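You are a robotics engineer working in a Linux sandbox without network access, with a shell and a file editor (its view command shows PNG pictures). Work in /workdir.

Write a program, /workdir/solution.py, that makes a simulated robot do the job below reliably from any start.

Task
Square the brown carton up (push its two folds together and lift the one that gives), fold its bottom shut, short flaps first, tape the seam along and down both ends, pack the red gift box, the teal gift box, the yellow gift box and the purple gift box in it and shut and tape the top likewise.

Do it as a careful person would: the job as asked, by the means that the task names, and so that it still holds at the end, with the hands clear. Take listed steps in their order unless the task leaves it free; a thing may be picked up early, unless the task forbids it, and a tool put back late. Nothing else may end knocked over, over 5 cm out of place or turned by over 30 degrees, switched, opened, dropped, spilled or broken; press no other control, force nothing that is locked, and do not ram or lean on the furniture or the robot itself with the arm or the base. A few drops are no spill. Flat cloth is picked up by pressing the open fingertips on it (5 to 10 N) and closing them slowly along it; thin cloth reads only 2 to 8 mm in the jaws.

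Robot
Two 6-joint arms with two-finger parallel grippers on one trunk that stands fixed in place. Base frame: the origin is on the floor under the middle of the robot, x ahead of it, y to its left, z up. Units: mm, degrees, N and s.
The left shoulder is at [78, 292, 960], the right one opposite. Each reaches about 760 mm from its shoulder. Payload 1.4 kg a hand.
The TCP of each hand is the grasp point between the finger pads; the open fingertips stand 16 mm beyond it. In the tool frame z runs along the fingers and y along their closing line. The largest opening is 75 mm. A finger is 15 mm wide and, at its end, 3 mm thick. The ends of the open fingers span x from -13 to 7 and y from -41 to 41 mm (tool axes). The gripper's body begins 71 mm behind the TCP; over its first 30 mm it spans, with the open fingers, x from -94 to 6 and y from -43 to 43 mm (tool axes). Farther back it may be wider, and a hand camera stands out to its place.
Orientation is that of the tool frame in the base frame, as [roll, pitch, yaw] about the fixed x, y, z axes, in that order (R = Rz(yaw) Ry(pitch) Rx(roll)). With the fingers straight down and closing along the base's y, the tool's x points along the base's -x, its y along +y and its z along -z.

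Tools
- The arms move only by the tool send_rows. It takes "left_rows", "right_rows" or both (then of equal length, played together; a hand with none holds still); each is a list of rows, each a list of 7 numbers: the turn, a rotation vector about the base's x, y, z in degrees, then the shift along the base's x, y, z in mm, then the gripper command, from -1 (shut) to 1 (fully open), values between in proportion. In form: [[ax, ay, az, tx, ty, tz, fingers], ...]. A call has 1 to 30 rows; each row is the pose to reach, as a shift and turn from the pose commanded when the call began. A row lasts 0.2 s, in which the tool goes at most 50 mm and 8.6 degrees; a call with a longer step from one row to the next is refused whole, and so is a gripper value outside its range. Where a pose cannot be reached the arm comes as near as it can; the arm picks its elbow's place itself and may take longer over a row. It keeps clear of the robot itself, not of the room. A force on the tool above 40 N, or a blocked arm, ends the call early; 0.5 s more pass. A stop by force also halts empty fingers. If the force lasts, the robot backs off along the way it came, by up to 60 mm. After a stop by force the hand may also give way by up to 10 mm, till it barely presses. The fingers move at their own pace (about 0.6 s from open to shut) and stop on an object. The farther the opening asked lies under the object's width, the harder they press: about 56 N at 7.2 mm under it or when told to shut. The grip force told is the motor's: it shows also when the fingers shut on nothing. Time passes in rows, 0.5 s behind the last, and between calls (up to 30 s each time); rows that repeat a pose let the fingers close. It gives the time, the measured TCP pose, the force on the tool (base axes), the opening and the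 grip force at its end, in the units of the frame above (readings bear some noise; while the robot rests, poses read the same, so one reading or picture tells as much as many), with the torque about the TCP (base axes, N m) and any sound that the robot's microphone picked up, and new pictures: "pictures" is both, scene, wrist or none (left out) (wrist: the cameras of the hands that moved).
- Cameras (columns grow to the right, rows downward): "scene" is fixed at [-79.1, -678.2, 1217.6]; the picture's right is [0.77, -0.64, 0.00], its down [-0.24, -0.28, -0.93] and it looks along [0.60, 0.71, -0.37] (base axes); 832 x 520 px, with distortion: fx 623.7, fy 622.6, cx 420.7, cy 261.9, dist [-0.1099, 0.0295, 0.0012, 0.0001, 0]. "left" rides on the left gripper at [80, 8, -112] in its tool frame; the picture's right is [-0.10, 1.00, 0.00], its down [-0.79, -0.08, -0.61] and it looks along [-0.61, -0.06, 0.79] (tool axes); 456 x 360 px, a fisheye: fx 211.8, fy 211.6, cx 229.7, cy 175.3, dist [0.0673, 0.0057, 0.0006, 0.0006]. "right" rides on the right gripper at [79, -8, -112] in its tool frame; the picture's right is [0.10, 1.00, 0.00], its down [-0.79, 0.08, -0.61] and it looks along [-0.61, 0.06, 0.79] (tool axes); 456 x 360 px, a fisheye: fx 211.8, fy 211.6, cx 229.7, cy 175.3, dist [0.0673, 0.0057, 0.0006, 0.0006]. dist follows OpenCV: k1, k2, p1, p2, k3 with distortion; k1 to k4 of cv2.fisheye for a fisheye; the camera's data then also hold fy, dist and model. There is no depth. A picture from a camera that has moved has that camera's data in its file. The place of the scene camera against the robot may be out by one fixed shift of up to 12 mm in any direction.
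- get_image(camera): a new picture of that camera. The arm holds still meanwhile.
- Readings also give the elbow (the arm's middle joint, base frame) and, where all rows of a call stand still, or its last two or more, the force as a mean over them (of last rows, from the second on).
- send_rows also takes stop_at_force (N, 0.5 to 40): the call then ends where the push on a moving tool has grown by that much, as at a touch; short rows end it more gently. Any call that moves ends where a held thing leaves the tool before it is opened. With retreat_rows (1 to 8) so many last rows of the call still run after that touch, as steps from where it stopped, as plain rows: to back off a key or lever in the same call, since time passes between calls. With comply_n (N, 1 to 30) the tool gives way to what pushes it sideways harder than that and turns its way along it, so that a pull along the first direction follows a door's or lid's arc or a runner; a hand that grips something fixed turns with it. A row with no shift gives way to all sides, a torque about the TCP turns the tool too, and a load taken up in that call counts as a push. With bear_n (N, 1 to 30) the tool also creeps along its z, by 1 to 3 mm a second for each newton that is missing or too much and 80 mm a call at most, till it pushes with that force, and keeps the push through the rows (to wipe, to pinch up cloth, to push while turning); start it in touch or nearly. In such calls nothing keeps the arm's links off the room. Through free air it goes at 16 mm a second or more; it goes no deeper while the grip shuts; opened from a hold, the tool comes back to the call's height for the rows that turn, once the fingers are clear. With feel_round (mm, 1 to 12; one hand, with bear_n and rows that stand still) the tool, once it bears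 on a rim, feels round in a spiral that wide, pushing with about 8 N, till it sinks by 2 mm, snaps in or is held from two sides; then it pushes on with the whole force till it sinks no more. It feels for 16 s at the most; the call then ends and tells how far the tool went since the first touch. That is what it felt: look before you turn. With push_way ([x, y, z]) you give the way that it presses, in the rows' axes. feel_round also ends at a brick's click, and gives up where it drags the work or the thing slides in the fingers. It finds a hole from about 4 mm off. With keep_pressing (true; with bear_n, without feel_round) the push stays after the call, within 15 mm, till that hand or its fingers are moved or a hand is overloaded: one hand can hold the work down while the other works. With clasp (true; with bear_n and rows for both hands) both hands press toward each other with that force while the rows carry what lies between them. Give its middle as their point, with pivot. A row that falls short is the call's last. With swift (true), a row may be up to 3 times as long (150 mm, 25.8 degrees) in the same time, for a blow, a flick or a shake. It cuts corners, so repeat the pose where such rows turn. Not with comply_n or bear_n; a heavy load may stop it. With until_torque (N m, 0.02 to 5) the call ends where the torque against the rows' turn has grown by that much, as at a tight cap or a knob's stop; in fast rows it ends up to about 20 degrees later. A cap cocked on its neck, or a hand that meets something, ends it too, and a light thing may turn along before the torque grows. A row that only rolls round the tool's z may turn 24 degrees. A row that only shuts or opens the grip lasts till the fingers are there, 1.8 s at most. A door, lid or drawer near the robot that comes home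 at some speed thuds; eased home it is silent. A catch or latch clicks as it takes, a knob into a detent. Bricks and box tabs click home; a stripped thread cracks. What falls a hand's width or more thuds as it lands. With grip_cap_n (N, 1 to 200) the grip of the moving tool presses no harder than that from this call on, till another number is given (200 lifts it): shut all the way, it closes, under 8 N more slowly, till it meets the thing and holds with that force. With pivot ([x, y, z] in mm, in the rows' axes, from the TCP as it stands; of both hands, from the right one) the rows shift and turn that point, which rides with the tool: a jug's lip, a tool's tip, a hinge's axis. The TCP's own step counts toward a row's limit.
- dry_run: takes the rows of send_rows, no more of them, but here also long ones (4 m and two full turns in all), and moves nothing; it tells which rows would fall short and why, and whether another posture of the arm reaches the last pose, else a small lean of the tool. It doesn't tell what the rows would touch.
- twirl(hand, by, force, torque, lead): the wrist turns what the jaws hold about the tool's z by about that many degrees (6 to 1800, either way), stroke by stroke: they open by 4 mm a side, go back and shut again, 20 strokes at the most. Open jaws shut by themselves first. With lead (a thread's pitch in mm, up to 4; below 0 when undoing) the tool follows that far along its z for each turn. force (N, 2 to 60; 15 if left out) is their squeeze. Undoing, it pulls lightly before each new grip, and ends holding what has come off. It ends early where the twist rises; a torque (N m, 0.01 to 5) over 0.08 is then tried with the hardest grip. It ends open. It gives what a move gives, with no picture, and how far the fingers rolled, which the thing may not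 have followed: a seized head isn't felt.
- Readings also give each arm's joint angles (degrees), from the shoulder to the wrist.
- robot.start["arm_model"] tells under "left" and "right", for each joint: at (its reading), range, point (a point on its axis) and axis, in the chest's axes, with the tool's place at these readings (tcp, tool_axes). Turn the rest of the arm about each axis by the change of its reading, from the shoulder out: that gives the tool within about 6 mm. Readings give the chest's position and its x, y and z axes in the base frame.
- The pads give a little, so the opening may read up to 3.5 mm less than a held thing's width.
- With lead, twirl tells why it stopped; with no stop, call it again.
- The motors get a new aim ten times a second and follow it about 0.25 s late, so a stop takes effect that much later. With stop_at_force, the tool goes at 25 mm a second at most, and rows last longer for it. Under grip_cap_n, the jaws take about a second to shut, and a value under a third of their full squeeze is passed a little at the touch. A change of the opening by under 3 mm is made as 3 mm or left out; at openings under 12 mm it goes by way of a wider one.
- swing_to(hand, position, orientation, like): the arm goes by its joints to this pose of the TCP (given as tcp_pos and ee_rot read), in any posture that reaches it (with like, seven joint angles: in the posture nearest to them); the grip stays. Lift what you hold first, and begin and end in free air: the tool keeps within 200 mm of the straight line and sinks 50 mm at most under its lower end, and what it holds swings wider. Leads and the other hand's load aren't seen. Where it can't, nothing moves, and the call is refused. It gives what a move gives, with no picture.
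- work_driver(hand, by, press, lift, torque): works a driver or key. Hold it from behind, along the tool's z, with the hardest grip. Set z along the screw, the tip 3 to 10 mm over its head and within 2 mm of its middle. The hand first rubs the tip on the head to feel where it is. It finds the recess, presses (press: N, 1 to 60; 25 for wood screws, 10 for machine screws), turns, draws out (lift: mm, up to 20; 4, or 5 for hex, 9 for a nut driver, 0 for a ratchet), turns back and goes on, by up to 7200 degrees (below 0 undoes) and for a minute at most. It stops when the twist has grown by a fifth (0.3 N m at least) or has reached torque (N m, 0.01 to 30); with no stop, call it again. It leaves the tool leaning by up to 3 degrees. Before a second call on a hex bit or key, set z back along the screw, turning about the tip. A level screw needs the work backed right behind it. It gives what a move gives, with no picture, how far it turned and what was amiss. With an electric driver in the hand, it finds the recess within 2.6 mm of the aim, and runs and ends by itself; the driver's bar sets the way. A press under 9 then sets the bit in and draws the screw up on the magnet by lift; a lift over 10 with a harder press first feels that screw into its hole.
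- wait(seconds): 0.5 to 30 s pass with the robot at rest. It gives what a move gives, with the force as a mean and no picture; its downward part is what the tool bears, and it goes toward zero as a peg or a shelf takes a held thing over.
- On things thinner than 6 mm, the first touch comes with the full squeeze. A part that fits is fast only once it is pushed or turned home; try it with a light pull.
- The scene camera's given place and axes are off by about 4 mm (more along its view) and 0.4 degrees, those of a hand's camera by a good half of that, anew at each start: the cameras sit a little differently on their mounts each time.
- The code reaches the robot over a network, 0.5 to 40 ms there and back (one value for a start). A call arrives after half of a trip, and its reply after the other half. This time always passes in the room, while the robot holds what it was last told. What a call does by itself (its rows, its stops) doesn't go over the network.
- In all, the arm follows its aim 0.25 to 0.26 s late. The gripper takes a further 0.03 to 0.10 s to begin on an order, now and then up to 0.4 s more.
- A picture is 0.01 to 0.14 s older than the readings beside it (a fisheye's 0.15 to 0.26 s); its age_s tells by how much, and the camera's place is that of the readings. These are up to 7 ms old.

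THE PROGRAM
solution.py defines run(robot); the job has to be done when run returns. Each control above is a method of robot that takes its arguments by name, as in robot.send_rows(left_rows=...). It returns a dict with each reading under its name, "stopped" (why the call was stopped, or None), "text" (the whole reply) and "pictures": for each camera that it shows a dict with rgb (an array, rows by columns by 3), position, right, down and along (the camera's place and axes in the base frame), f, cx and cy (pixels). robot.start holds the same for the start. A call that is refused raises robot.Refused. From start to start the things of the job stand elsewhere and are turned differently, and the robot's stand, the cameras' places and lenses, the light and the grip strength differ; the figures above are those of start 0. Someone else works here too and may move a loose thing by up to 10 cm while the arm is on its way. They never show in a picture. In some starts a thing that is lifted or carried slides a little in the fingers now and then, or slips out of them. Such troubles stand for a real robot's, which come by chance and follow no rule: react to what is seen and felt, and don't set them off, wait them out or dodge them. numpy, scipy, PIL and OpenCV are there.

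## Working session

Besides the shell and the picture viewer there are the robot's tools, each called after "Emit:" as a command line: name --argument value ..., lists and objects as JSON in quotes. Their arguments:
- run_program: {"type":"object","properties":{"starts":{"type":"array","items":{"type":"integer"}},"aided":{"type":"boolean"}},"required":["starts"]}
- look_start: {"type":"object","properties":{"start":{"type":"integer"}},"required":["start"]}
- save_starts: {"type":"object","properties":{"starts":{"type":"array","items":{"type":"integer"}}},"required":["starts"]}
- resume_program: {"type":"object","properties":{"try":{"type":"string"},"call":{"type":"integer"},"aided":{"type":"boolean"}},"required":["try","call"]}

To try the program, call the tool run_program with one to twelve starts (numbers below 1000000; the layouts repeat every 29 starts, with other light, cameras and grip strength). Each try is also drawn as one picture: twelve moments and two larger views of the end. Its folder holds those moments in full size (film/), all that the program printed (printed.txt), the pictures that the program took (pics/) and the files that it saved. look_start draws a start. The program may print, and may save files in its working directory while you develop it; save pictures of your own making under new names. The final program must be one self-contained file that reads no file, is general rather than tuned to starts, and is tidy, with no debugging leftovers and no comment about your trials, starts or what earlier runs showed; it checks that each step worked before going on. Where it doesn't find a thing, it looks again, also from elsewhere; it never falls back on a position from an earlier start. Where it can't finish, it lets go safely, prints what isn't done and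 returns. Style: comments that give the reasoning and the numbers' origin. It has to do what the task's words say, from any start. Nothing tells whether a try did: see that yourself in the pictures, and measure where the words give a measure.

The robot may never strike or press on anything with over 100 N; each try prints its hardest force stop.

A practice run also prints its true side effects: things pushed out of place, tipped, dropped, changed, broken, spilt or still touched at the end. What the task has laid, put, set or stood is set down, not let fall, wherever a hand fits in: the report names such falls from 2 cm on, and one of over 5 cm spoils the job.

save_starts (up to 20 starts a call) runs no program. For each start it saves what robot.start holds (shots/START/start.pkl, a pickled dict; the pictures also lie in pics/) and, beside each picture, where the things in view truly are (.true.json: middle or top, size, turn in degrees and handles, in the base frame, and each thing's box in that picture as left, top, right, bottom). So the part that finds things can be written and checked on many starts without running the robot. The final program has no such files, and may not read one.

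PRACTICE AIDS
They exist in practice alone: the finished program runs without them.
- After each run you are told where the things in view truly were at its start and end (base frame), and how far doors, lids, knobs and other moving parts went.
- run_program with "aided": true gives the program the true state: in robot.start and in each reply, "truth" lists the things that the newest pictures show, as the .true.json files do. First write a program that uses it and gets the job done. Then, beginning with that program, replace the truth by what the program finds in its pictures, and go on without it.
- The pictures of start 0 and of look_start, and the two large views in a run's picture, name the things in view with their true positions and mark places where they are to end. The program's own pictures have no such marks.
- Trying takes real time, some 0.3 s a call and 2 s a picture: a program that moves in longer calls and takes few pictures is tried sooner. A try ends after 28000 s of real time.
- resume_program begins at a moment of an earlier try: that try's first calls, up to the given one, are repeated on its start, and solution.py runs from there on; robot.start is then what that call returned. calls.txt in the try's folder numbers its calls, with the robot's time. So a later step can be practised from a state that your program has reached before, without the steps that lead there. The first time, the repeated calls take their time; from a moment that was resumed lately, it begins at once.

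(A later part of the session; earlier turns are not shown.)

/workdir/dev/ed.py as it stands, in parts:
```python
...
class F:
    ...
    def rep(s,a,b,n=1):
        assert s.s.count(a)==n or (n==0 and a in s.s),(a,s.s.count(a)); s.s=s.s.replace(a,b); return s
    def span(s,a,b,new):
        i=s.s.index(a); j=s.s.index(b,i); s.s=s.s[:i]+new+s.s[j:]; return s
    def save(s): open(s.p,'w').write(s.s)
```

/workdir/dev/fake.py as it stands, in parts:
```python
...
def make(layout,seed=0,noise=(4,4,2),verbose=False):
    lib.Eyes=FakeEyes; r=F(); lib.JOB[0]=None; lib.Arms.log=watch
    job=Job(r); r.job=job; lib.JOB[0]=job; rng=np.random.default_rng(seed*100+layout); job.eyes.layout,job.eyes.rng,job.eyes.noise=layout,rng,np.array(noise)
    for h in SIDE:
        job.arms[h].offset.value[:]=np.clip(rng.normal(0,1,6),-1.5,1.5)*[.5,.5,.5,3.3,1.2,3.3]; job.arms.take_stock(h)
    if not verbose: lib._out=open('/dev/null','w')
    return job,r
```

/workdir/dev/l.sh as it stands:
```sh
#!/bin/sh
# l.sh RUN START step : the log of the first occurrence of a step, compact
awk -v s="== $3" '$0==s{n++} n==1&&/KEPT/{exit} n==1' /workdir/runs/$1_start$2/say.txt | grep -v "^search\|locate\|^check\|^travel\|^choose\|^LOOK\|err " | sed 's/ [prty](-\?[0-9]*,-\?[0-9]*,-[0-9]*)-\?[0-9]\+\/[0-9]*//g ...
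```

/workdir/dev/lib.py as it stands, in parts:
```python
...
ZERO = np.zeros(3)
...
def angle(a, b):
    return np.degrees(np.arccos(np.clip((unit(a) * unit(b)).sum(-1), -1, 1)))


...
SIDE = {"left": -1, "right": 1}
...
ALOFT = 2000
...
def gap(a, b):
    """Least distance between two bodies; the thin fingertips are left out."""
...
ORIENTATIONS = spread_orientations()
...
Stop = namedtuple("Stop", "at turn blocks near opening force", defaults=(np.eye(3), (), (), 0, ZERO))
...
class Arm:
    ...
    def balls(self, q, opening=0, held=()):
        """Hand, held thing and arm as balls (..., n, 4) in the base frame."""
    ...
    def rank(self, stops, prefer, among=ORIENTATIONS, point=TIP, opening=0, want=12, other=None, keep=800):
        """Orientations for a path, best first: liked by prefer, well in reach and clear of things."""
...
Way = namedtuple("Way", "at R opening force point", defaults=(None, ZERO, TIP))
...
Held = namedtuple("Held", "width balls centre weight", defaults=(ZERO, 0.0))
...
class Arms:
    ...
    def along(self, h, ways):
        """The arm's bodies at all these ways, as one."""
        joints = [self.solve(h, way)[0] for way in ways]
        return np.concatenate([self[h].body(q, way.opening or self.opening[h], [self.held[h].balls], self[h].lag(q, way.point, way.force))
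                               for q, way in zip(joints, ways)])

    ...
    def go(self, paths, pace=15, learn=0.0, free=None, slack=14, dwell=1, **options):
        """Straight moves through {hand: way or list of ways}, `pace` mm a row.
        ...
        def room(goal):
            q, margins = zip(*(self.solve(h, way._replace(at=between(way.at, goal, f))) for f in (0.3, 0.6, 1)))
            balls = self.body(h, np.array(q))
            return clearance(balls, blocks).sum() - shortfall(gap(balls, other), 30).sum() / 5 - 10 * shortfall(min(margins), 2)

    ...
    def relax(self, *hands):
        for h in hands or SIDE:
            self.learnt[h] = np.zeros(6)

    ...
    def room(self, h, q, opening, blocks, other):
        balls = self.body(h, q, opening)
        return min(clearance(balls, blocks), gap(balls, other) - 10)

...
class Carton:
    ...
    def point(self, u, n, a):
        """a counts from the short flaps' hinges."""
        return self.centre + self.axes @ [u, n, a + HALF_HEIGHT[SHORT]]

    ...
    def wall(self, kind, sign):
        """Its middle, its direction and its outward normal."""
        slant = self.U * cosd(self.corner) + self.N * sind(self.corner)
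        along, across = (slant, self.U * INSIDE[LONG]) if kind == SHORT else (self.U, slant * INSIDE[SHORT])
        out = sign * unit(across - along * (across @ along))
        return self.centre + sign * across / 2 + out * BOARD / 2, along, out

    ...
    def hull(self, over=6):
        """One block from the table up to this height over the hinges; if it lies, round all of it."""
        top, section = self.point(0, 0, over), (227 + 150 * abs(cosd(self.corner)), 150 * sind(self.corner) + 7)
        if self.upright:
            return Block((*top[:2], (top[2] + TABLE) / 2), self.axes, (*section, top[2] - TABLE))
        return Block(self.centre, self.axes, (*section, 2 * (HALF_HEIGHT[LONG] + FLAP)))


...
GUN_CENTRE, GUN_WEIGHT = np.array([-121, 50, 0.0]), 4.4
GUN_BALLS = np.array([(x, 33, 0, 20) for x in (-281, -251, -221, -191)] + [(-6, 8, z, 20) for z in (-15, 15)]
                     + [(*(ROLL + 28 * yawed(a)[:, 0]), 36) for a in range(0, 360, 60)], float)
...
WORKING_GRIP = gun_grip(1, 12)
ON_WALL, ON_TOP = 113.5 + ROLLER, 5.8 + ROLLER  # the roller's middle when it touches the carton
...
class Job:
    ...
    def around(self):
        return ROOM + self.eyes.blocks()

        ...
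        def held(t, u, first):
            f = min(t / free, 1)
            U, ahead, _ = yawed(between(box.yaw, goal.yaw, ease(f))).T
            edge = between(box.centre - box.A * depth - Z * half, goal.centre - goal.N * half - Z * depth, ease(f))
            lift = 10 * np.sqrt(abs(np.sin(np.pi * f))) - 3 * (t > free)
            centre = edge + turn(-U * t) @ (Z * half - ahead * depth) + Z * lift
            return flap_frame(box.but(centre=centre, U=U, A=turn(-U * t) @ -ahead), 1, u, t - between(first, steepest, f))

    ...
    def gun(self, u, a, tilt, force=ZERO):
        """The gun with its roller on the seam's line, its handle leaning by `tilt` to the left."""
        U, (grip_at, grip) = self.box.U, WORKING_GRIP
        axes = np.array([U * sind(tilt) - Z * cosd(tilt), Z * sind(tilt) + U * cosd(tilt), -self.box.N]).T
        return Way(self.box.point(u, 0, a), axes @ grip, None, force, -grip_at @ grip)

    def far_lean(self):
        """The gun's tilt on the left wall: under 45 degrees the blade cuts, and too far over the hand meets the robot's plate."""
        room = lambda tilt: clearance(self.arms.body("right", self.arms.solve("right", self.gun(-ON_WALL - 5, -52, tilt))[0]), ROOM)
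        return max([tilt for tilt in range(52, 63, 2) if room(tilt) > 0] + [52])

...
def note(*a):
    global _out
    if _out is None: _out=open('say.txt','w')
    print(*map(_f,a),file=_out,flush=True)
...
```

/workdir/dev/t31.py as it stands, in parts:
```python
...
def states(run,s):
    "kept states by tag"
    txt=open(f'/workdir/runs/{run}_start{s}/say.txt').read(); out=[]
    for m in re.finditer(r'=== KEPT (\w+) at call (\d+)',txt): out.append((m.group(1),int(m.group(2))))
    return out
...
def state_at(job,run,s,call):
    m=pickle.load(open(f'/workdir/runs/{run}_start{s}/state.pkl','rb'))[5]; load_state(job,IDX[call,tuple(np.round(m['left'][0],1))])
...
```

```bash
cd /workdir/dev; sed -i 's/\[-260:\]/[-620:]/' t31.py; cat > t37.py <<'E'
from t31 import *
for run,s in [('097',s) for s in (176,178,183,184,193,188)]+[('099',s) for s in (206,207,224,227,215,218)]:
    seen_=set()
    for (tag,c) in [k for k in states(run,s) if k[0] in('long2','toplong')]:
        if tag in seen_: continue
        seen_.add(tag)
        job,r=make(4); state_at(job,run,s,c); A=job.arms; A.relax(); A.nudge=dict.fromkeys(SIDE,ZERO); b=job.box; U=b.U; gun=job.gun; A.opening['right']=22
        g,G=WORKING_GRIP; A.held['right']=Held(22,np.c_[(GUN_BALLS[:,:3]-g)@G,GUN_BALLS[:,3]],(GUN_CENTRE-g)@G,GUN_WEIGHT); lean=job.far_lean(); out=[]
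        down=[(-ON_WALL-12,-10,lean,-Z),(-ON_WALL,-14,lean,6*U-Z),(-ON_WALL,-50,lean,6*U-Z),(-ON_WALL-3,-50,36,4*U),(-ON_WALL-8,-50,24,3*U),(-ON_WALL-25,-45,40),(-ON_WALL-40,-30,45)]
        P=A.along('right',[gun(*w) for w in down]); among=ORIENTATIONS[ORIENTATIONS[:,2,0]<0]
        for u,n in ((-78,58),(-70,40),(-70,25),(-50,25),(-70,10),(-50,10),(-30,10)):
            stops=[Stop(b.point(u,n,a),blocks=job.around(),near=[b.hull()],force=-push*Z) for a,push in ((6,13),(35,0))]
            k=A['left'].rank(stops,lambda G:(angle(G[...,2],-Z)-40)**2/300,among,other=P,want=20,keep=1500); bb=k.balls[0,0]
            out.append(f'{gap(bb[bb[:,2]>ALOFT],P):.0f}/{gap(bb[bb[:,2]<ALOFT],P):.0f} r{k.room[0]:.0f} p{90-angle(k.R[0][:,2],-Z):.0f} c{k.cost[0]:.0f}')
        print(s,tag[:3],*out,sep=' | ')
E
time python3 t37.py
```

```text
176 | lon | 47/32 r19 p29 c2 | 39/17 r4 p26 c33 | 26/7 r-8 p28 c99 | 24/8 r-4 p23 c77 | 25/-6 r-21 p28 c211 | 20/-3 r-15 p23 c157 | 11/-3 r-15 p23 c153
176 | top | 37/33 r19 p26 c2 | 25/19 r2 p26 c41 | 14/6 r-10 p28 c111 | 9/6 r-6 p23 c90 | 8/-7 r-23 p28 c234 | -1/-4 r-17 p25 c175 | -4/-5 r-17 p20 c176
178 | lon | 34/20 r8 p27 c18 | 25/13 r1 p24 c50 | 19/4 r-10 p21 c118 | 11/1 r-11 p21 c125 | 8/-7 r-23 p23 c237 | 5/-9 r-21 p19 c216 | -4/-13 r-25 p17 c258
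183 | lon | 44/32 r18 p29 c2 | 38/17 r4 p26 c35 | 26/8 r-8 p28 c102 | 24/7 r-7 p26 c93 | 26/-8 r-21 p28 c214 | 13/-4 r-16 p25 c160 | 10/-4 r-16 p23 c163
183 | top | 34/33 r19 p26 c2 | 18/16 r4 p28 c34 | 13/5 r-10 p28 c115 | 9/10 r-7 p23 c95 | -2/-8 r-22 p30 c225 | -1/-5 r-18 p25 c182 | -6/-5 r-18 p23 c179
184 | lon | 46/31 r18 p29 c2 | 37/18 r4 p26 c34 | 25/5 r-9 p28 c105 | 23/7 r-6 p23 c84 | 19/-4 r-20 p25 c206 | 18/-3 r-18 p23 c179 | 14/-4 r-16 p19 c163
184 | top | 31/28 r16 p26 c4 | 19/16 r2 p26 c44 | 13/5 r-10 p23 c113 | 5/3 r-9 p23 c107 | 1/-9 r-24 p28 c243 | -3/-4 r-21 p23 c215 | -8/-8 r-20 p19 c208
193 | lon | 40/30 r18 p34 c1 | 30/17 r3 p31 c35 | 24/5 r-8 p28 c100 | 17/7 r-5 p28 c81 | 10/-8 r-20 p30 c206 | 11/-2 r-15 p25 c153 | 8/-1 r-13 p23 c141
193 | top | 31/30 r18 p31 c2 | 19/16 r4 p28 c34 | 15/6 r-10 p28 c113 | 9/4 r-8 p28 c101 | -2/-8 r-22 p30 c222 | 1/-5 r-17 p25 c177 | -5/-4 r-17 p23 c178
188 | lon | 43/31 r19 p34 c1 | 36/19 r6 p28 c27 | 37/9 r-7 p28 c93 | 23/8 r-4 p28 c76 | 20/-7 r-20 p30 c198 | 19/-1 r-14 p25 c144 | 16/2 r-12 p23 c128
188 | top | 32/33 r19 p26 c2 | 22/18 r3 p26 c40 | 9/6 r-9 p28 c110 | 7/10 r-7 p23 c93 | 2/-3 r-20 p25 c206 | -5/-5 r-17 p25 c178 | -6/-8 r-20 p23 c199
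206 | lon | 44/31 r19 p29 c2 | 33/19 r4 p26 c34 | 21/4 r-8 p28 c100 | 20/7 r-5 p26 c83 | 7/-9 r-21 p30 c209 | 9/-2 r-15 p25 c154 | 6/-3 r-15 p23 c154
206 | top | 39/34 r19 p26 c2 | 21/15 r3 p28 c38 | 17/6 r-9 p28 c110 | 12/10 r-6 p23 c88 | 9/-6 r-23 p28 c232 | 3/-4 r-17 p25 c173 | -2/-2 r-14 p20 c151
207 | lon | 45/27 r15 p24 c6 | 34/15 r3 p21 c39 | 29/5 r-10 p21 c113 | 21/2 r-10 p21 c116 | 14/-6 r-21 p23 c214 | 11/-8 r-21 p21 c212 | 6/-10 r-22 p17 c229
224 | lon | 53/32 r19 p29 c1 | 47/18 r5 p26 c30 | 33/9 r-7 p28 c96 | 33/7 r-5 p26 c81 | 33/-3 r-20 p28 c206 | 21/-3 r-15 p25 c156 | 18/-1 r-13 p23 c139
224 | top | 34/32 r19 p26 c2 | 25/16 r2 p26 c43 | 10/3 r-10 p28 c113 | 9/8 r-7 p23 c96 | 6/-8 r-23 p28 c235 | 2/-7 r-19 p23 c197 | -7/-4 r-19 p23 c190
227 | lon | 52/31 r18 p40 c1 | 53/23 r10 p25 c16 | 54/16 r-4 p25 c74 | 40/12 r-0 p25 c54 | 46/4 r-18 p25 c181 | 43/4 r-8 p25 c100 | 33/6 r-6 p20 c84
227 | top | 37/31 r18 p21 c3 | 25/17 r4 p19 c35 | 13/4 r-9 p23 c110 | 11/3 r-9 p19 c111 | 9/-5 r-22 p20 c223 | 1/-9 r-21 p19 c213 | -6/-9 r-22 p19 c221
215 | lon | 65/35 r14 p36 c1 | 59/28 r11 p22 c13 | 51/17 r-2 p22 c64 | 48/22 r4 p25 c37 | 47/7 r-15 p22 c156 | 41/12 r-8 p25 c100 | 38/14 r2 p20 c44
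215 | top | 58/35 r15 p31 c1 | 44/24 r7 p25 c22 | 38/11 r-6 p25 c87 | 32/12 r-1 p20 c56 | 32/-1 r-19 p22 c190 | 24/4 r-12 p20 c128 | 21/4 r-9 p16 c107
218 | lon | 50/30 r18 p40 c1 | 50/22 r10 p25 c15 | 50/16 r-4 p25 c73 | 37/12 r-0 p25 c53 | 43/4 r-18 p25 c179 | 38/4 r-8 p25 c102 | 29/6 r-6 p20 c88
218 | top | 45/32 r13 p31 c1 | 42/18 r6 p23 c26 | 28/10 r-7 p25 c95 | 25/9 r-3 p20 c71 | 22/-3 r-20 p25 c202 | 19/-3 r-15 p20 c154 | 14/1 r-12 p16 c129
real	3m58.263s
user	2m57.489s
sys	0m56.727s
```

```bash
cd /workdir; for s in 206 207 224 227; do echo "== $s"; grep -E '^(press|slid |TROUBLE|sounds|tape |seen|=== )' runs/099_start$s/say.txt | awk '/KEPT (long2|toplong)/{p=1} /KEPT (tip|home)/{p=0} p' | cut -c1-150 | head -32; done
```

```text
== 206
=== KEPT long2 at call 214
slid 0.2
press 3.1 20.5 [[-0.66 -0.22 -0.72] [0.68 -0.59 -0.44]]
slid 0.9
TROUBLE something is in the right hand's way
=== KEPT tape at call 299
=== KEPT back at call 319
slid 1.0
press 0.9 11.7 [[0.32 -0.51 0.8] [0.54 -0.6 -0.59]]
slid 2.1
TROUBLE something is in the right hand's way
=== KEPT tape at call 385
=== KEPT back at call 404
slid 1.2
press 0.2 15.5 [[0.38 -0.59 0.71] [0.34 -0.63 -0.7]]
slid 0.5
sounds [10 3]
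tape [2.6 2.7 2.7 2.1 2.1 2.1 2.1]
=== KEPT tape at call 469
=== KEPT toplong at call 807
slid 0.4
press 1.8 21.3 [[-0.64 -0.04 -0.76] [0.65 -0.56 -0.52]]
slid 2.1
sounds [8 3]
tape [2.7 2.6 2.7 2.6 2.5 2.4 2.6]
=== KEPT tape2 at call 872
== 207
=== KEPT long2 at call 202
slid -0.0
press 5.2 18.1 [[-0.53 -0.1 -0.84] [0.75 -0.51 -0.41]]
slid 0.9
sounds [10 2]
tape [2.8 2.1 2.1 2.1 2.2 2.3 2.3]
=== KEPT tape at call 286
TROUBLE the two hands find no room to work together
=== KEPT back at call 298
TROUBLE the two hands find no room to work together
=== KEPT back at call 310
TROUBLE the two hands find no room to work together
=== KEPT back at call 322
TROUBLE something is in the right hand's way
== 224
=== KEPT long2 at call 219
slid -2.9
press 2.6 11.0 [[0.31 -0.51 0.8] [0.53 -0.61 -0.59]]
slid 0.8
TROUBLE something is in the right hand's way
=== KEPT tape at call 305
=== KEPT back at call 323
slid -2.7
press 0.6 10.9 [[0.38 -0.56 0.74] [0.45 -0.59 -0.67]]
slid 2.2
TROUBLE something is in the right hand's way
=== KEPT tape at call 390
=== KEPT back at call 411
slid -2.4
press 0.9 11.6 [[0.38 -0.55 0.74] [0.45 -0.59 -0.67]]
slid 2.0
TROUBLE something is in the right hand's way
=== KEPT tape at call 478
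=== KEPT back at call 497
slid -2.6
press 3.6 19.5 [[-0.66 -0.21 -0.72] [0.67 -0.6 -0.44]]
slid 2.9
sounds [11 2]
tape [2.8 2.7 2.7 1.9 1.9 1.9 2. ]
=== KEPT tape at call 563
=== KEPT toplong at call 907
slid -3.4
press 1.2 21.8 [[-0.72 -0.26 -0.65] [0.68 -0.47 -0.56]]
slid 0.3
sounds [8 3]
tape [2.8 2.7 2.8 2.2 2.4 2.4 2.5]
=== KEPT tape2 at call 972
== 227
=== KEPT long2 at call 219
slid -1.9
press 0.2 22.0 [[-0.82 -0.37 -0.43] [0.56 -0.46 -0.69]]
slid 2.6
TROUBLE something is in the right hand's way
=== KEPT tape at call 303
=== KEPT back at call 322
slid -0.7
press 0.4 14.4 [[0.29 -0.58 0.76] [0.31 -0.69 -0.65]]
slid 2.7
sounds [11 3]
tape [2.7 2.3 2.3 2.4 2.4 2.4 2.4]
=== KEPT tape at call 388
=== KEPT toplong at call 682
slid -2.7
press 2.8 18.3 [[-0.67 -0.46 -0.58] [0.74 -0.46 -0.49]]
slid 4.8
sounds [10 3]
tape [3.  3.  2.6 2.6 2.6 2.6 2.7]
=== KEPT tape2 at call 748
```

```bash
cd /workdir; dev/l.sh 099 207 tape 210 | tail -45; cat dev/harness.py | head -80
```

```text
233 462s l(-50,0,54) e(0,0,-4) F(0,0,1) o74 r(144,-2,-43) e(0,-2,-3) F(0,0,1) o22 
234 463s l(-51,1,57) e(-1,1,-1) F(0,0,1) o74 r(144,2,-38) e(0,2,2) F(0,0,0) o22 
235 464s l(-50,-1,58) e(0,-1,0) F(0,0,1) o74 r(144,-1,-39) e(0,-1,1) F(0,0,0) o22 
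236 469s l(-53,1,13) e(-3,1,3) F(1,0,-11) o49 L82/15 
237 470s l(-50,-1,16) e(0,-1,10) F(2,0,-13) o49 L88/15 r(126,0,-41) e(0,0,-1) F(-1,0,0) o22 | (493,-142,866)y-51 BBF=90 FBF=90
239 473s l(-51,-1,15) e(-1,-1,9) F(4,0,-14) o49 L87/14 r(126,0,-40) e(0,0,0) F(-6,-1,0) o22 L54/13 rip
240 475s r(126,0,-17) e(0,0,1) F(-6,-1,1) o22 L57/13 rip | (493,-142,866)y-51 BBF=90 FBF=90
slid -0.0
242 479s r(85,-2,19) e(-15,-2,-3) F(0,0,0) o22 rip
243 483s r(68,-4,14) e(-2,-4,-5) F(-1,0,-9) o22 rip, rip
244 484s r(46,-1,14) e(1,-1,-5) F(-1,0,-8) o22 rip | (494,-142,866)y-50 BBF=90 FBF=90
press 5.2 18.1 [[-0.53 -0.1 -0.84] [0.75 -0.51 -0.41]]
246 491s l(-50,0,63) e(0,0,3) F(0,0,-1) o50 
247 494s l(-88,64,54) e(0,6,4) F(1,-1,-1) 
248 496s l(-88,62,24) e(0,4,4) F(1,-1,-1) 
249 499s l(-86,60,13) e(2,2,7) F(1,-1,-13) L91/17 | (493,-143,866)y-50 BBF=90 FBF=90
251 502s r(-3,0,14) e(-8,0,-5) F(-1,0,-7) o22 rip, rip
252 505s r(-37,0,15) e(-2,0,-4) F(0,0,-7) o22 rip, rip
253 507s r(-68,-1,15) e(-3,-1,-3) F(0,1,-7) o22 rip
254 510s r(-89,-1,15) e(1,-1,-3) F(-1,0,-6) o22 rip
255 514s r(-134,-1,-12) e(2,-1,-2) F(0,0,0) o22 rip | (493,-143,866)y-50 BBF=90 FBF=90
257 516s r(-125,-6,-13) e(1,-6,-1) F(4,2,-1) o22 
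slid 0.9
258 517s l(-87,60,14) e(2,2,8) F(-1,-1,-13) L91/18 r(-125,-2,-14) e(1,-2,0) F(7,1,-2) o22 rip | (494,-143,866)y-50 BBF=90 FBF=90
260 519s r(-125,0,-29) e(1,0,3) F(8,2,-2) o22 | (494,-143,866)y-50 BBF=90 FBF=90
262 520s l(-84,63,14) e(4,5,8) F(-1,-1,-12) L92/18 r(-105,-14,-47) e(21,-14,3) F(5,1,-1) o22 rip | (530,-135,868)y-32 BBF=90 FBF=90
264 523s l(-82,66,14) e(7,8,8) F(-2,-1,-12) L94/19 r(-101,-11,-49) e(28,-11,1) F(2,1,-1) o22 snap
265 526s l(-90,61,13) e(-1,3,-7) F(-1,0,1) r(-164,1,-29) e(2,1,1) F(0,-1,0) o22 
266 534s l(-391,176,132) e(140,74,61) F(-1,0,0) r(-164,2,-31) e(-290,2,-111) F(0,-1,0) o22 
267 536s l(-531,102,73) e(1,0,2) F(0,0,-2) 
268 542s r(38,125,85) e(-88,125,5) F(0,-1,0) o22 
269 544s r(126,3,84) e(0,3,4) F(0,0,0) o22 
270 551s r(420,-272,54) e(87,5,122) F(0,0,-1) o22 
271 554s r(338,-275,-61) e(4,2,7) F(0,1,-2) o22 
272 555s r(336,-277,-111) e(3,0,7) F(0,1,-2) o22 
273 556s r(336,-277,-131) e(2,0,4) F(0,1,-2) o22 
274 558s r(338,-273,-136) e(4,4,7) F(0,0,-4) o22 
275 560s r(339,-271,-140) e(5,6,6) F(0,-1,-3) o22 
276 562s r(332,-277,-149) e(-2,0,-6) F(0,0,-1) o52 
277 564s r(334,-277,-79) e(0,0,-6) F(0,-1,1) o52 
278 570s l(-444,44,76) e(-1,0,0) F(0,0,0) o75 r(-176,-166,75) e(2,3,-1) F(0,0,1) o75 
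sounds [10 2]
tape [2.8 2.1 2.1 2.1 2.2 2.3 2.3]
282 574s 
286 576s 
# ================================================================ DEV HARNESS
import pickle,sys
np.set_printoptions(precision=1,suppress=True,linewidth=220)
_out=None; CALL=[0]; JOB=[None]
I=lambda v:'('+','.join(str(int(round(x))) for x in v)+')'
def _f(a):
    if isinstance(a,(float,np.floating)): return f'{a:.1f}'
    if isinstance(a,(tuple,list)) and not hasattr(a,'_fields'): return '['+' '.join(x if isinstance(x,str) else f'{x:.2f}'.rstrip('0').rstrip('.') if isinstance(x,float) else _f(x) for x in a)+']'
    return str(a)
def note(*a):
    global _out
    if _out is None: _out=open('say.txt','w')
    print(*map(_f,a),file=_out,flush=True)
TRUTH={}; LAST=[]
def _truth(r):
    for t in r.get('truth',[]): TRUTH[t['name']]=dict(t,call=CALL[0])
def lagtxt(s,h):
    (p,R),(q,S)=TOLD[h].forward(s.sent[h]),TOLD[h].forward(s.reading(h)); a=norm(rotvec(R@S.T))
    return f' L{norm(p-q):.0f}/{a:.0f}' if a>11 or norm(p-q)>60 else ''
def _log(s):
    CALL[0]+=1; r=s.reply; b=JOB[0].box if JOB[0] else None; _truth(r)
    if not hasattr(s,'_last'): s._last={}
    out=[]
    for h in SIDE:
        w=s.way[h]
        if s._last.get(h) is w and norm(s._last[h+'p']-s.at(h))<2: continue
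        s._last[h]=w; s._last[h+'p']=s.at(h); L=(lambda v:v@b.axes) if b else (lambda v:v)
        out.append(f"{h[0]}{I(b.local(s.at(h)) if b else s.at(h))} e{I(L(s.at(h)-w.at))} F{I(L(s.push(h)))} o{s.width(h):.0f}"+lagtxt(s,h))
    note(CALL[0],f"{r['clock']:.0f}s",*out,r['stopped'] or '',r.get('heard',''))
Arms.log=_log
def state(r):
    T={t['name']:t for t in r.get('truth',[])}; out=[]
    for n,t in T.items():
        if 'now' in t and (abs(t['now'])>1.5) and not any(k in n for k in('back wall','left wall')): out.append(''.join(w[0] for w in n.split()[2:]).upper()+f"={t['now']:.0f}")
    if 'brown carton left wall' in T and 'brown carton right wall' in T:
        a,b=[np.array(T[f'brown carton {s} wall']['centre']) for s in('left','right')]; out.append(I((a+b)/2)+f'y{heading(b-a):.0f}')
    if 'brown carton' in T: out.append(f"t{T['brown carton']['tilt']}")
    b=JOB[0].box if JOB[0] else None
    for n,t in T.items():
        if 'gift box' in n and b is not None and abs(b.local(np.array(t['centre']))[:2]/[115,80]).max()<1: out.append(n[0]+I(b.local(np.array(t['centre'])))+f"{wrap(t['yaw']-b.yaw,90):.0f}/{t['tilt']:.0f}")
    note('     ',*sorted(out))
class Spy:
    "counts calls and notes the truth"
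    def __init__(s,r): s.r=r; s.start=r.start; s.Refused=r.Refused; _truth(r.start)
    def __getattr__(s,k): return getattr(s.r,k)
    def get_image(s,camera): r=s.r.get_image(camera=camera); CALL[0]+=1; _truth(r); s.last=r; return r
PEEK=[False]
def _peek(s,*cams):
    if FAKE or not PEEK[0]: return
    for c in cams or ('scene',): r=s.robot.get_image(camera=c)
    state(r)
Eyes.peek=_peek
def taken(e,name,picture,joints):
    if FAKE or not SAVE[0]: return
    pickle.dump((name,picture,joints,(lambda b:b[b[:,2]<ALOFT])(np.vstack([e.arms.body(h) for h in SIDE]))+[0,0,0,3],dict(TRUTH),enc(JOB[0].box),enc({k:v for k,v in e.__dict__.items() if k not in('robot','arms','cameras','views')})),open(f'take{CALL[0]}.pkl','wb'))
SAVE=[True]
def seen(e,best,views):
    b=best[1]; draw(f'look{CALL[0]}.png',3,1.2,things=[e.carton_thing(b,(0,)*8)] if b else None); T={n[13:]:t for n,t in TRUTH.items() if n.startswith('brown carton') and t['call']>CALL[0]-3}
    note('LOOK',round(100*best[0]),b and np.array(b.pose()),b and ('up' if b.upright else 'lying'))
    if b and 'left wall' in T and 'right wall' in T:
        p,q=[np.array(T[f'{k} wall']['centre']) for k in('left','right')]; note('   err',b.centre-(p+q)/2,wrap(b.yaw-heading(q-p),180),'corner',T['right wall']['now'],*[''.join(w[0] for w in n.split()).upper()+f"={t['now']:.0f}" for n,t in T.items() if 'flap' in n and abs(t['now'])>1.5])
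def enc(v):
    if isinstance(v,Arm): return ('@arm',v.hand)
    if hasattr(v,'_fields'): return ('@',type(v).__name__,[enc(x) for x in v])
    if type(v) is tuple: return ('@t',[enc(x) for x in v])
    if isinstance(v,dict): return {k:enc(x) for k,x in v.items()}
    if isinstance(v,list): return [enc(x) for x in v]
    if type(v).__module__==enc.__module__ and hasattr(v,'__dict__'): return ('@',type(v).__name__,enc(v.__dict__))
    return v
def dec(v,arms=None):
    if isinstance(v,tuple) and v and isinstance(v[0],str) and v[0]=='@t': return tuple(dec(x,arms) for x in v[1])
    if isinstance(v,tuple) and v and isinstance(v[0],str) and v[0]=='@arm': return arms[v[1]]
    if isinstance(v,tuple) and v and isinstance(v[0],str) and v[0]=='@':
        c=globals()[v[1]]
        if isinstance(v[2],list): return c(*[dec(x,arms) for x in v[2]])
        o=c.__new__(c); o.__dict__.update(dec(v[2],arms))
        if c is Block: o.__init__(o.centre,o.axes,2*o.half)
        return o
    if isinstance(v,dict): return {k:dec(x,arms) for k,x in v.items()}
    if isinstance(v,list): return [dec(x,arms) for x in v]
```

```bash
cd /workdir/dev; grep -n "def shortfall" -A4 ../src/a_geometry.py; cat > t38.py <<'E'
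from t31 import *
import sys
L=[('097',s) for s in (176,178,183,184,193,188)]+[('099',s) for s in (206,207,224,227)]
for run,s in L[int(sys.argv[1])::2]:
    seen_=set()
    for (tag,c) in [k for k in states(run,s) if k[0] in('long2','toplong')]:
        if tag in seen_: continue
        seen_.add(tag)
        job,r=make(4); state_at(job,run,s,c); A=job.arms; A.relax(); A.nudge=dict.fromkeys(SIDE,ZERO); b=job.box; U=b.U; gun=job.gun; A.opening['right']=22
        g,G=WORKING_GRIP; A.held['right']=Held(22,np.c_[(GUN_BALLS[:,:3]-g)@G,GUN_BALLS[:,3]],(GUN_CENTRE-g)@G,GUN_WEIGHT); lean=job.far_lean(); out=[]
        along=[(5,ON_TOP,12),(-35,ON_TOP,26),(-65,ON_TOP,40),(-90,ON_TOP,lean-4)]
        down=[(*w,-U-7*Z) for w in along]+[(-ON_WALL-10,-10,lean,-Z),(-ON_WALL,-14,lean,6*U-Z),(-ON_WALL,-50,lean,6*U-Z),(-ON_WALL-8,-50,24,3*U),(-ON_WALL-40,-30,45)]
        Ps=[A.along('right',[gun(*w)]) for w in down]; P=np.concatenate(Ps); among=ORIENTATIONS[ORIENTATIONS[:,2,0]<0]
        for u,n in ((-78,58),(-78,48),(-88,48),(-88,42)):
            stops=[Stop(b.point(u,n,a),blocks=job.around(),near=[b.hull()],force=-push*Z) for a,push in ((6,13),(35,0))]
            k=A['left'].rank(stops,lambda G:(angle(G[...,2],-Z)-40)**2/300,among,other=P,want=16,keep=1500); bb=k.balls[0,0]
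            g1=[gap(bb[bb[:,2]>ALOFT],p) for p in Ps]; g2=[gap(bb[bb[:,2]<ALOFT],p) for p in Ps]
            out.append(f'{min(g1):.0f}@{np.argmin(g1)}/{min(g2):.0f}@{np.argmin(g2)} r{k.room[0]:.0f} p{90-angle(k.R[0][:,2],-Z):.0f}')
        print(s,tag[:3],*out,sep=' | ')
E
export OMP_NUM_THREADS=1; (python3 t38.py 0 > /tmp/a0.txt &) ; python3 t38.py 1 > /tmp/a1.txt; sleep 8; cat /tmp/a0.txt /tmp/a1.txt
```

```text
88:def shortfall(value, want):
89-    return np.maximum(0, want - value) ** 2
90-
91-
92-def apart(p, yaw, q, other_yaw):
178 | lon | 34@8/20@8 r8 p27 | 31@8/18@8 r6 p24 | 33@8/20@6 r7 p29 | 28@8/14@8 r2 p26
184 | lon | 45@8/29@7 r16 p32 | 43@8/24@8 r11 p26 | 48@8/24@8 r11 p26 | 47@8/20@7 r6 p26
184 | top | 29@8/26@7 r14 p29 | 25@8/23@8 r9 p26 | 25@8/22@7 r9 p31 | 22@8/17@7 r3 p31
188 | lon | 43@8/29@7 r16 p38 | 41@8/24@3 r11 p31 | 49@8/25@7 r12 p31 | 46@8/20@7 r6 p31
188 | top | 26@8/27@7 r14 p34 | 28@8/23@8 r10 p26 | 26@8/24@8 r12 p28 | 23@8/19@8 r6 p28
207 | lon | 45@8/27@8 r15 p24 | 41@8/22@7 r8 p24 | 40@8/21@8 r8 p29 | 38@8/18@7 r5 p26
227 | lon | 52@8/28@7 r16 p43 | 65@8/27@3 r15 p28 | 63@8/28@8 r15 p33 | 62@8/22@8 r10 p30
227 | top | 31@8/26@8 r14 p29 | 29@8/23@3 r9 p26 | 31@8/22@8 r10 p23 | 27@8/17@8 r5 p23
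```

```bash
cd /workdir/dev; python3 - <<'E'
from ed import F
F('f').span('''        along = [(5, ON_TOP, 12)''','''        arms.relax("left")
        arms.go({"left": [pressing._replace''','''        along = [gun(u, ON_TOP, tilt, -U - 7 * Z) for u, tilt in ((5, 12), (-35, 26), (-65, 40), (-90, lean - 4))]
        down = [gun(-ON_WALL - 10, -10, lean), gun(-ON_WALL, -50, lean, 6 * U), gun(-ON_WALL - 8, -50, 24, 3 * U), gun(-ON_WALL - 25, -45, 40)]
        stops = [Stop(self.box.point(*PRESS_AT, a), blocks=self.around(), near=[self.box.hull()], force=-push * Z) for a, push in ((6, 13), (45, 0))]
        best = arms["left"].rank(stops, lambda G: (angle(G[..., 2], -Z) - 40) ** 2 / 300, ORIENTATIONS[ORIENTATIONS[:, 2, 0] < 0],
                                 other=arms.along("right", along + down), want=15, keep=1500)
        note('press', best.cost[0], best.room[0], (self.box.axes.T @ best.R[0]).T[[0, 2]].round(2).tolist())  # DEV
        press = lambda a, force=ZERO: Way(self.box.point(*PRESS_AT, a), best.R[0], 0, force)
''').rep('''        for w in along:
            arms.go({"right": gun(*w, -U - 7 * Z)}, pace=8''','''        for way in along:
            arms.go({"right": way}, pace=8''').rep('''when it touches the carton
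''','''when it touches the carton
# Where the left hand presses while the roller runs down the left wall. The roller's 6 to 8 N try to
# turn the carton about that point, and the table's friction bears 10 N so near to the seam; the roll passes by 2 cm.
PRESS_AT = -78, 47
''').save()
E
sed -n '/The tape holds the flaps now/,/return arms.listen/p' ../src/f_steps.py; cat ed.py; grep -E "^(both|LOOK|   err)" ../runs/099_start207/say.txt | tail -12 | cut -c1-200
```

```text
        # The tape holds the flaps now. The left hand makes way, and presses beside the seam.
        lean = self.far_lean()
        along = [gun(u, ON_TOP, tilt, -U - 7 * Z) for u, tilt in ((5, 12), (-35, 26), (-65, 40), (-90, lean - 4))]
        down = [gun(-ON_WALL - 10, -10, lean), gun(-ON_WALL, -50, lean, 6 * U), gun(-ON_WALL - 8, -50, 24, 3 * U), gun(-ON_WALL - 25, -45, 40)]
        stops = [Stop(self.box.point(*PRESS_AT, a), blocks=self.around(), near=[self.box.hull()], force=-push * Z) for a, push in ((6, 13), (45, 0))]
        best = arms["left"].rank(stops, lambda G: (angle(G[..., 2], -Z) - 40) ** 2 / 300, ORIENTATIONS[ORIENTATIONS[:, 2, 0] < 0],
                                 other=arms.along("right", along + down), want=15, keep=1500)
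        note('press', best.cost[0], best.room[0], (self.box.axes.T @ best.R[0]).T[[0, 2]].round(2).tolist())  # DEV
        press = lambda a, force=ZERO: Way(self.box.point(*PRESS_AT, a), best.R[0], 0, force)
        arms.relax("left")
        arms.go({"left": [pressing._replace(at=arms.at("left"), force=ZERO), hold(60, 50)]})
        self.travel(left=press(50))
        arms.go({"left": press(20)}, learn=0.8)
        arms.go({"left": [press(6, -2 * Z), press(6, -15 * Z)]}, pace=9)
        self.eyes.peek()  # DEV
        for way in along:
            arms.go({"right": way}, pace=8, learn=0.6, free={"right": Z}, slack=22)
        return arms.listen()
"tiny editing helper: F('f').rep(a,b).save()"
import glob
class F:
    def __init__(s,k): s.p=glob.glob(f'/workdir/src/{k}_*.py')[0] if len(k)==1 else '/workdir/'+k; s.s=open(s.p).read()
    def rep(s,a,b,n=1):
        assert s.s.count(a)==n or (n==0 and a in s.s),(a,s.s.count(a)); s.s=s.s.replace(a,b); return s
    def span(s,a,b,new):
        i=s.s.index(a); j=s.s.index(b,i); s.s=s.s[:i]+new+s.s[j:]; return s
    def save(s): open(s.p,'w').write(s.s)
both [44.96 0 0 58.81] 11.9 -2.5 0.0 0.0 [[-0.21 -0.49 -0.85] [0.9 0.24 -0.36]] [[-0.33 0.03 -0.94] [0.32 0.95 -0.08]]
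LOOK 81 [ 548.3 -125.4  -24.6   89.    90.    90.3   88.    89.6] up
   err [0.8 2.1 1.1] -0.0 corner 89.1 LBF=92 FBF=90 BBF=90
both [44.45 0 0 58.93] 11.8 -2.3 0.0 0.0 [[-0.21 -0.49 -0.85] [0.9 0.24 -0.36]] [[-0.33 0.03 -0.94] [0.32 0.95 -0.08]]
LOOK 84 [ 547.9 -125.6  -24.7   89.    90.    90.4   88.    90. ] up
   err [0.4 1.9 1.1] -0.1 corner 89.1 LBF=92 FBF=90 BBF=90
both [44.51 0 0 59.14] 11.8 -2.4 0.0 0.0 [[-0.21 -0.49 -0.85] [0.9 0.24 -0.36]] [[-0.33 0.03 -0.94] [0.32 0.95 -0.08]]
LOOK 78 [ 548.4 -125.3  -24.7   89.1   90.    90.4   88.    90. ] up
   err [0.9 2.2 1.1] -0.0 corner 89.1 LBF=92 FBF=90 BBF=90
both [44.93 0 0 59.06] 11.9 -2.5 0.0 0.0 [[-0.21 -0.49 -0.85] [0.9 0.24 -0.36]] [[-0.33 0.03 -0.94] [0.32 0.95 -0.08]]
LOOK 80 [ 548.4 -125.3  -24.7   89.1   90.    90.5   88.3   89.7] up
   err [0.9 2.2 1.1] -0.0 corner 89.1 LBF=92 FBF=90 BBF=90
```

```bash
cd /workdir; grep -H "TROUBLE" runs/09[0-9]_start*/say.txt runs/08[5-9]_start*/say.txt | sed 's/.*runs\///; s/\/say.txt:TROUBLE//' | awk '{k=$1; $1=""; a[$0]=a[$0]" "k} END{for(x in a) print x":"a[x]}' | sed 's/runs\///g; s/_start/\//g' | cut -c1-260; grep -H "^inside" runs/09[79]_start*/say.txt | awk '{split($1,p,"start"); split(p[2],q,"/"); a[q[1]]=a[q[1]]" "$3} END{for(k in a) print k,a[k]}' | sort
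```

```text
 a move was cut short: stopped in row 13 (right hand): the held thing left the tool; the commanded pose is now the measured one: 090/162 097/178
 not where it was: red: 097/183 099/206
 a move was cut short: right hand out of reach, approached as far as the arm can: 097/178 097/178
 a short flap is stuck: 087/116
 not where it was: yellow: 090/163
 a move was cut short: stopped in row 5 (left hand): the arm was blocked (hand on something outside); the commanded pose is now the measured one: 085/127 085/134 085/134
 a move was cut short: stopped in row 6 (left hand): the arm was blocked (hand on something outside); the commanded pose is now the measured one: 085/134
 something is in the left hand's way: 085/116 085/116 085/116 085/116 085/116 085/131 085/131 085/134 085/134
 no way to turn the carton up: 090/148 090/148 090/148 090/148 090/148 090/169 090/169 090/169 090/169 090/169
 a move was cut short: stopped in row 4 (left hand): the arm was blocked (hand on something outside); the commanded pose is now the measured one: 085/133
 the two hands find no room to work together: 099/207 099/207 099/207
 a grip has missed: 090/157
 not where it was: teal: 090/145 090/157 090/157 096/157 099/224
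 something is in the right hand's way: 090/157 090/157 099/206 099/206 099/207 099/207 099/207 099/207 099/207 099/224 099/224 099/224 099/226 099/226 099/226 099/226 099/227 099/228 099/228 099/228 085/116 085/127 085/127 085/127 085/127 085/131 085/131 085/1
 the left fingertip has missed the lower layer: 099/225
 no free way for the hands: 097/178 097/178 097/178
 the tape isn't cut: 090/162 090/162
 not where it was: gun: 090/156 090/156 090/156 090/156 090/157
 a move was cut short: left hand out of reach, approached as far as the arm can: 085/128 085/128 085/128 085/128 085/128 085/128 085/138 085/138 085/138
 the tape doesn't stick: 099/228
176  1361.2 3040.1 4432.2 984.8
179  2113.6 2977.0 5515.0 959.8
181  1847.3 2889.1 5471.5 1616.9
182  1932.2 2946.6 4038.6 1163.8
183  3064.5 2832.3 3261.5 1400.1
184  1141.7 2952.4 5815.9 1445.4
187  1234.5 2928.9 6577.4 1277.0
188  2198.1 2990.6 4557.6 973.6
190  2062.6 2952.0 5906.1 916.8
193  1984.5 3074.8 3451.4 920.7
194  2557.3 2938.4 1072.9 1279.9
206  1831.4 2961.2 5467.0 556.1
214  2339.3 2955.1 3315.4 878.1
215  1687.6 2851.8 3006.3 1183.4
218  1937.4 3048.8 2989.7 1279.5
224  1260.3 2985.2 3627.6 997.0
225  1544.8 2866.0 3517.9 707.8
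226  1753.3 2899.8 3462.6 0.0
227  1967.5 3016.1 4918.7 635.8
229  1957.2 2983.0 1796.5 851.3
231  1978.9 3050.8 3529.7 0.0 1052.8
```

```bash
cd /workdir; grep -n -E "^(grip|close|band|slide|TROUBLE|===)|o1[0-9] " runs/099_start228/say.txt | sed -n '/KEPT long2/,$p' | head -40 | cut -c1-200; ls runs/099_start228/ | head -50 | tr '\n' ' '; cat dev/pic.py
```

```text
381:=== KEPT long2 at call 214
383:slide [-226.   33.   -6.] [ 0.4  0.  -0.9] 15.8
386:close gun [-4.6 -1.1  0.2  0.   0. ] 79 41 52
389:close gun [ 1.3 -0.   0.   0.   0. ] 69 38 55
392:grip [21.8]
410:close gun [ 7.5 -1.3 -0.7  0.   0. ] 95 54 57
413:close gun [-1.1  3.3  0.2  0.   0. ] 82 45 55
416:grip [21.8]
420:238 466s r(221,-109,21) e(55,-109,41) F(0,1,0) o15  
421:239 468s r(165,-6,-20) e(-1,-6,0) F(0,2,-1) o15  
425:band [0. 0.] 0 0
426:242 474s l(-50,-1,60) e(0,-1,2) F(0,0,0) o75 r(140,-8,-47) e(-4,-8,-7) F(0,1,0) o15  
427:243 475s l(-50,-1,56) e(0,-1,-2) F(0,0,0) o75 r(142,-1,-40) e(-2,-1,0) F(0,1,0) o15  
428:244 476s r(145,1,-39) e(1,1,1) F(0,1,0) o15  
430:246 482s l(-49,0,16) e(1,0,10) F(2,0,-13) o50 L87/16 r(114,-1,-42) e(-12,-1,-2) F(0,1,0) o15  
432:248 485s l(-49,0,15) e(1,0,9) F(3,0,-14) o50 L87/15 r(35,-18,-42) e(-91,-18,-2) F(0,0,1) o15  
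433:249 487s r(34,-6,-10) e(-92,-6,8) F(0,1,0) o15  
436:TROUBLE the tape doesn't stick
438:254 489s l(36,1,37) e(3,1,10) F(1,0,-2) o50 r(189,3,169) e(-1,-2,-1) F(0,2,0) o15  
440:256 492s r(203,-10,165) e(-2,-2,-5) F(0,1,1) o15  
441:257 496s l(17,0,191) e(1,2,-4) F(-1,0,1) o50 r(205,-11,298) e(-1,-3,-4) F(0,1,0) o15  
443:258 502s r(466,-221,-26) e(3,31,42) F(0,-2,-6) o15  
444:259 504s r(468,-226,-30) e(5,26,38) F(1,-3,-8) o15  
445:260 505s r(489,-222,-50) e(26,30,68) F(1,-3,-14) o14  
446:TROUBLE something is in the right hand's way
447:261 507s l(17,1,192) e(0,0,2) F(0,0,0) o50 r(488,-221,-45) e(-1,2,5) F(0,-1,-1) o14  
449:263 509s r(487,-219,-44) e(-2,3,2) F(0,-1,-1) o14  
452:265 511s r(482,-230,-37) e(18,22,31) F(-2,-6,-6) o14  
453:266 513s r(490,-225,-50) e(27,27,68) F(1,-3,-14) o14  
454:TROUBLE something is in the right hand's way
455:267 515s l(16,2,197) e(0,1,2) F(1,0,0) o50 r(490,-224,-45) e(0,1,5) F(1,0,-1) o14  
457:269 516s r(490,-223,-45) e(0,2,1) F(0,-1,0) o14  
460:271 519s r(482,-234,-32) e(19,18,36) F(-1,-3,-7) o14  
461:272 520s r(493,-226,-49) e(30,26,69) F(1,-2,-14) o14  
462:TROUBLE something is in the right hand's way
calls.txt close216.jpg close219.jpg close231.jpg close234.jpg film film.png look104.jpg look124.jpg look147.jpg look172.jpg look192.jpg look213.jpg look229.jpg look55.jpg look79.jpg miss.txt pics printed.txt say.txt sight107.jpg sight128.jpg sight151.jpg sight176.jpg sight196.jpg sight241.jpg sight44.jpg sight58.jpg sight83.jpg solution.py state.pkl take10.pkl take102.pkl take103.pkl take104.pkl take107.pkl take12.pkl take122.pkl take123.pkl take124.pkl take127.pkl take128.pkl take145.pkl take146.pkl take147.pkl take15.pkl take150.pkl take151.pkl take17.pkl take170.pkl "pic.py run start [height] call... : the pictures of these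 calls side by side -> dev/z.png"
import sys,glob,cv2,numpy as np
d=f'/workdir/runs/{sys.argv[1]}_start{sys.argv[2]}/'
calls=[int(l.split()[0]) for l in open(d+'calls.txt') if 'get_image' in l]
fs=sorted(glob.glob(d+'pics/*.png'),key=lambda p:int(p.split('/')[-1].split('_')[0]))[3:]
M=dict(zip(calls[::-1],fs[::-1])); A=[int(a) for a in sys.argv[3:] if a[0]!='h']; H=int(next((a[1:] for a in sys.argv[3:] if a[0]=='h'),400))
ims=[]
for c in A:
    c=min(M,key=lambda k:abs(k-c)); im=cv2.imread(M[c]); im=cv2.resize(im,(im.shape[1]*H//im.shape[0],H)); cv2.putText(im,str(c),(5,20),0,.7,(0,255,255),2); ims.append(im)
rows=[[]]
for im in ims:
    if sum(i.shape[1] for i in rows[-1])+im.shape[1]>1700: rows.append([])
    rows[-1].append(im)
rows=[np.hstack(r) for r in rows]; W=max(r.shape[1] for r in rows)
cv2.imwrite('/workdir/dev/z.png',np.vstack([np.pad(r,((0,0),(0,W-r.shape[1]),(0,0))) for r in rows]))
```

```bash
cd /workdir; sed -n 414,426p runs/099_start228/say.txt | cut -c1-170; grep -n get_image runs/099_start228/calls.txt | tail -9 | cut -c1-60; grep -n "grip \[2" -A9 runs/099_start229/say.txt | sed -n 12,22p | cut -c1-150; grep -n get_image runs/099_start229/calls.txt | grep right | awk '{print $1}' | tr '\n' ' '; python3 dev/pic.py 099 228 h420 234 241 251 252 253
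```

```text
235 453s r(371,-252,-141) e(0,0,1) F(0,0,-1) o52  
236 456s r(371,-252,-143) e(1,0,0) F(0,0,-1) o22  
grip [21.8]
237 459s r(371,-249,-72) e(0,3,-5) F(0,-2,0) o21  
holder 52
travel {'right': (640, 34)}
238 466s r(221,-109,21) e(55,-109,41) F(0,1,0) o15  
239 468s r(165,-6,-20) e(-1,-6,0) F(0,2,-1) o15  
travel {'left': (584, 15)}
240 473s l(-51,-2,76) e(-1,-2,1) F(0,0,0) o75  
sight [-0.9  1.7  0.2] 89 99
band [0. 0.] 0 0
242 474s l(-50,-1,60) e(0,-1,2) F(0,0,0) o75 r(140,-8,-47) e(-4,-8,-7) F(0,1,0) o15  
241:241 472.7 s get_image
247:247 481.9 s get_image
250:250 487.1 s get_image
251:251 487.2 s get_image
252:252 487.2 s get_image
253:253 487.2 s get_image
273:273 520.3 s get_image
274:274 520.3 s get_image
275:275 520.3 s get_image
363:grip [2.4]
364-207 393s l(-101,-41,58) e(2,-1,3) F(0,0,-5) o3  
365-      (450,-144,866)y-51 BBF=48 FBF=34 LBF=92 RBF=89 RW=89 t90
366-209 396s l(-101,-13,18) e(2,2,1) F(-1,0,-5) o2  
367-      (452,-144,866)y-51 BBF=48 FBF=77 LBF=92 RBF=89 RW=89 t90
368-211 406s  
369-212 410s l(-103,-27,47) e(0,4,0) F(3,0,-1) o2  
370-213 411s l(-102,-28,47) e(0,3,0) F(2,0,-1) o26  
371-214 413s l(-145,-15,62) e(3,1,1) F(-2,1,0) o26  
372-travel {'left': (730, 26), 'right': (492, 54)}
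--
```

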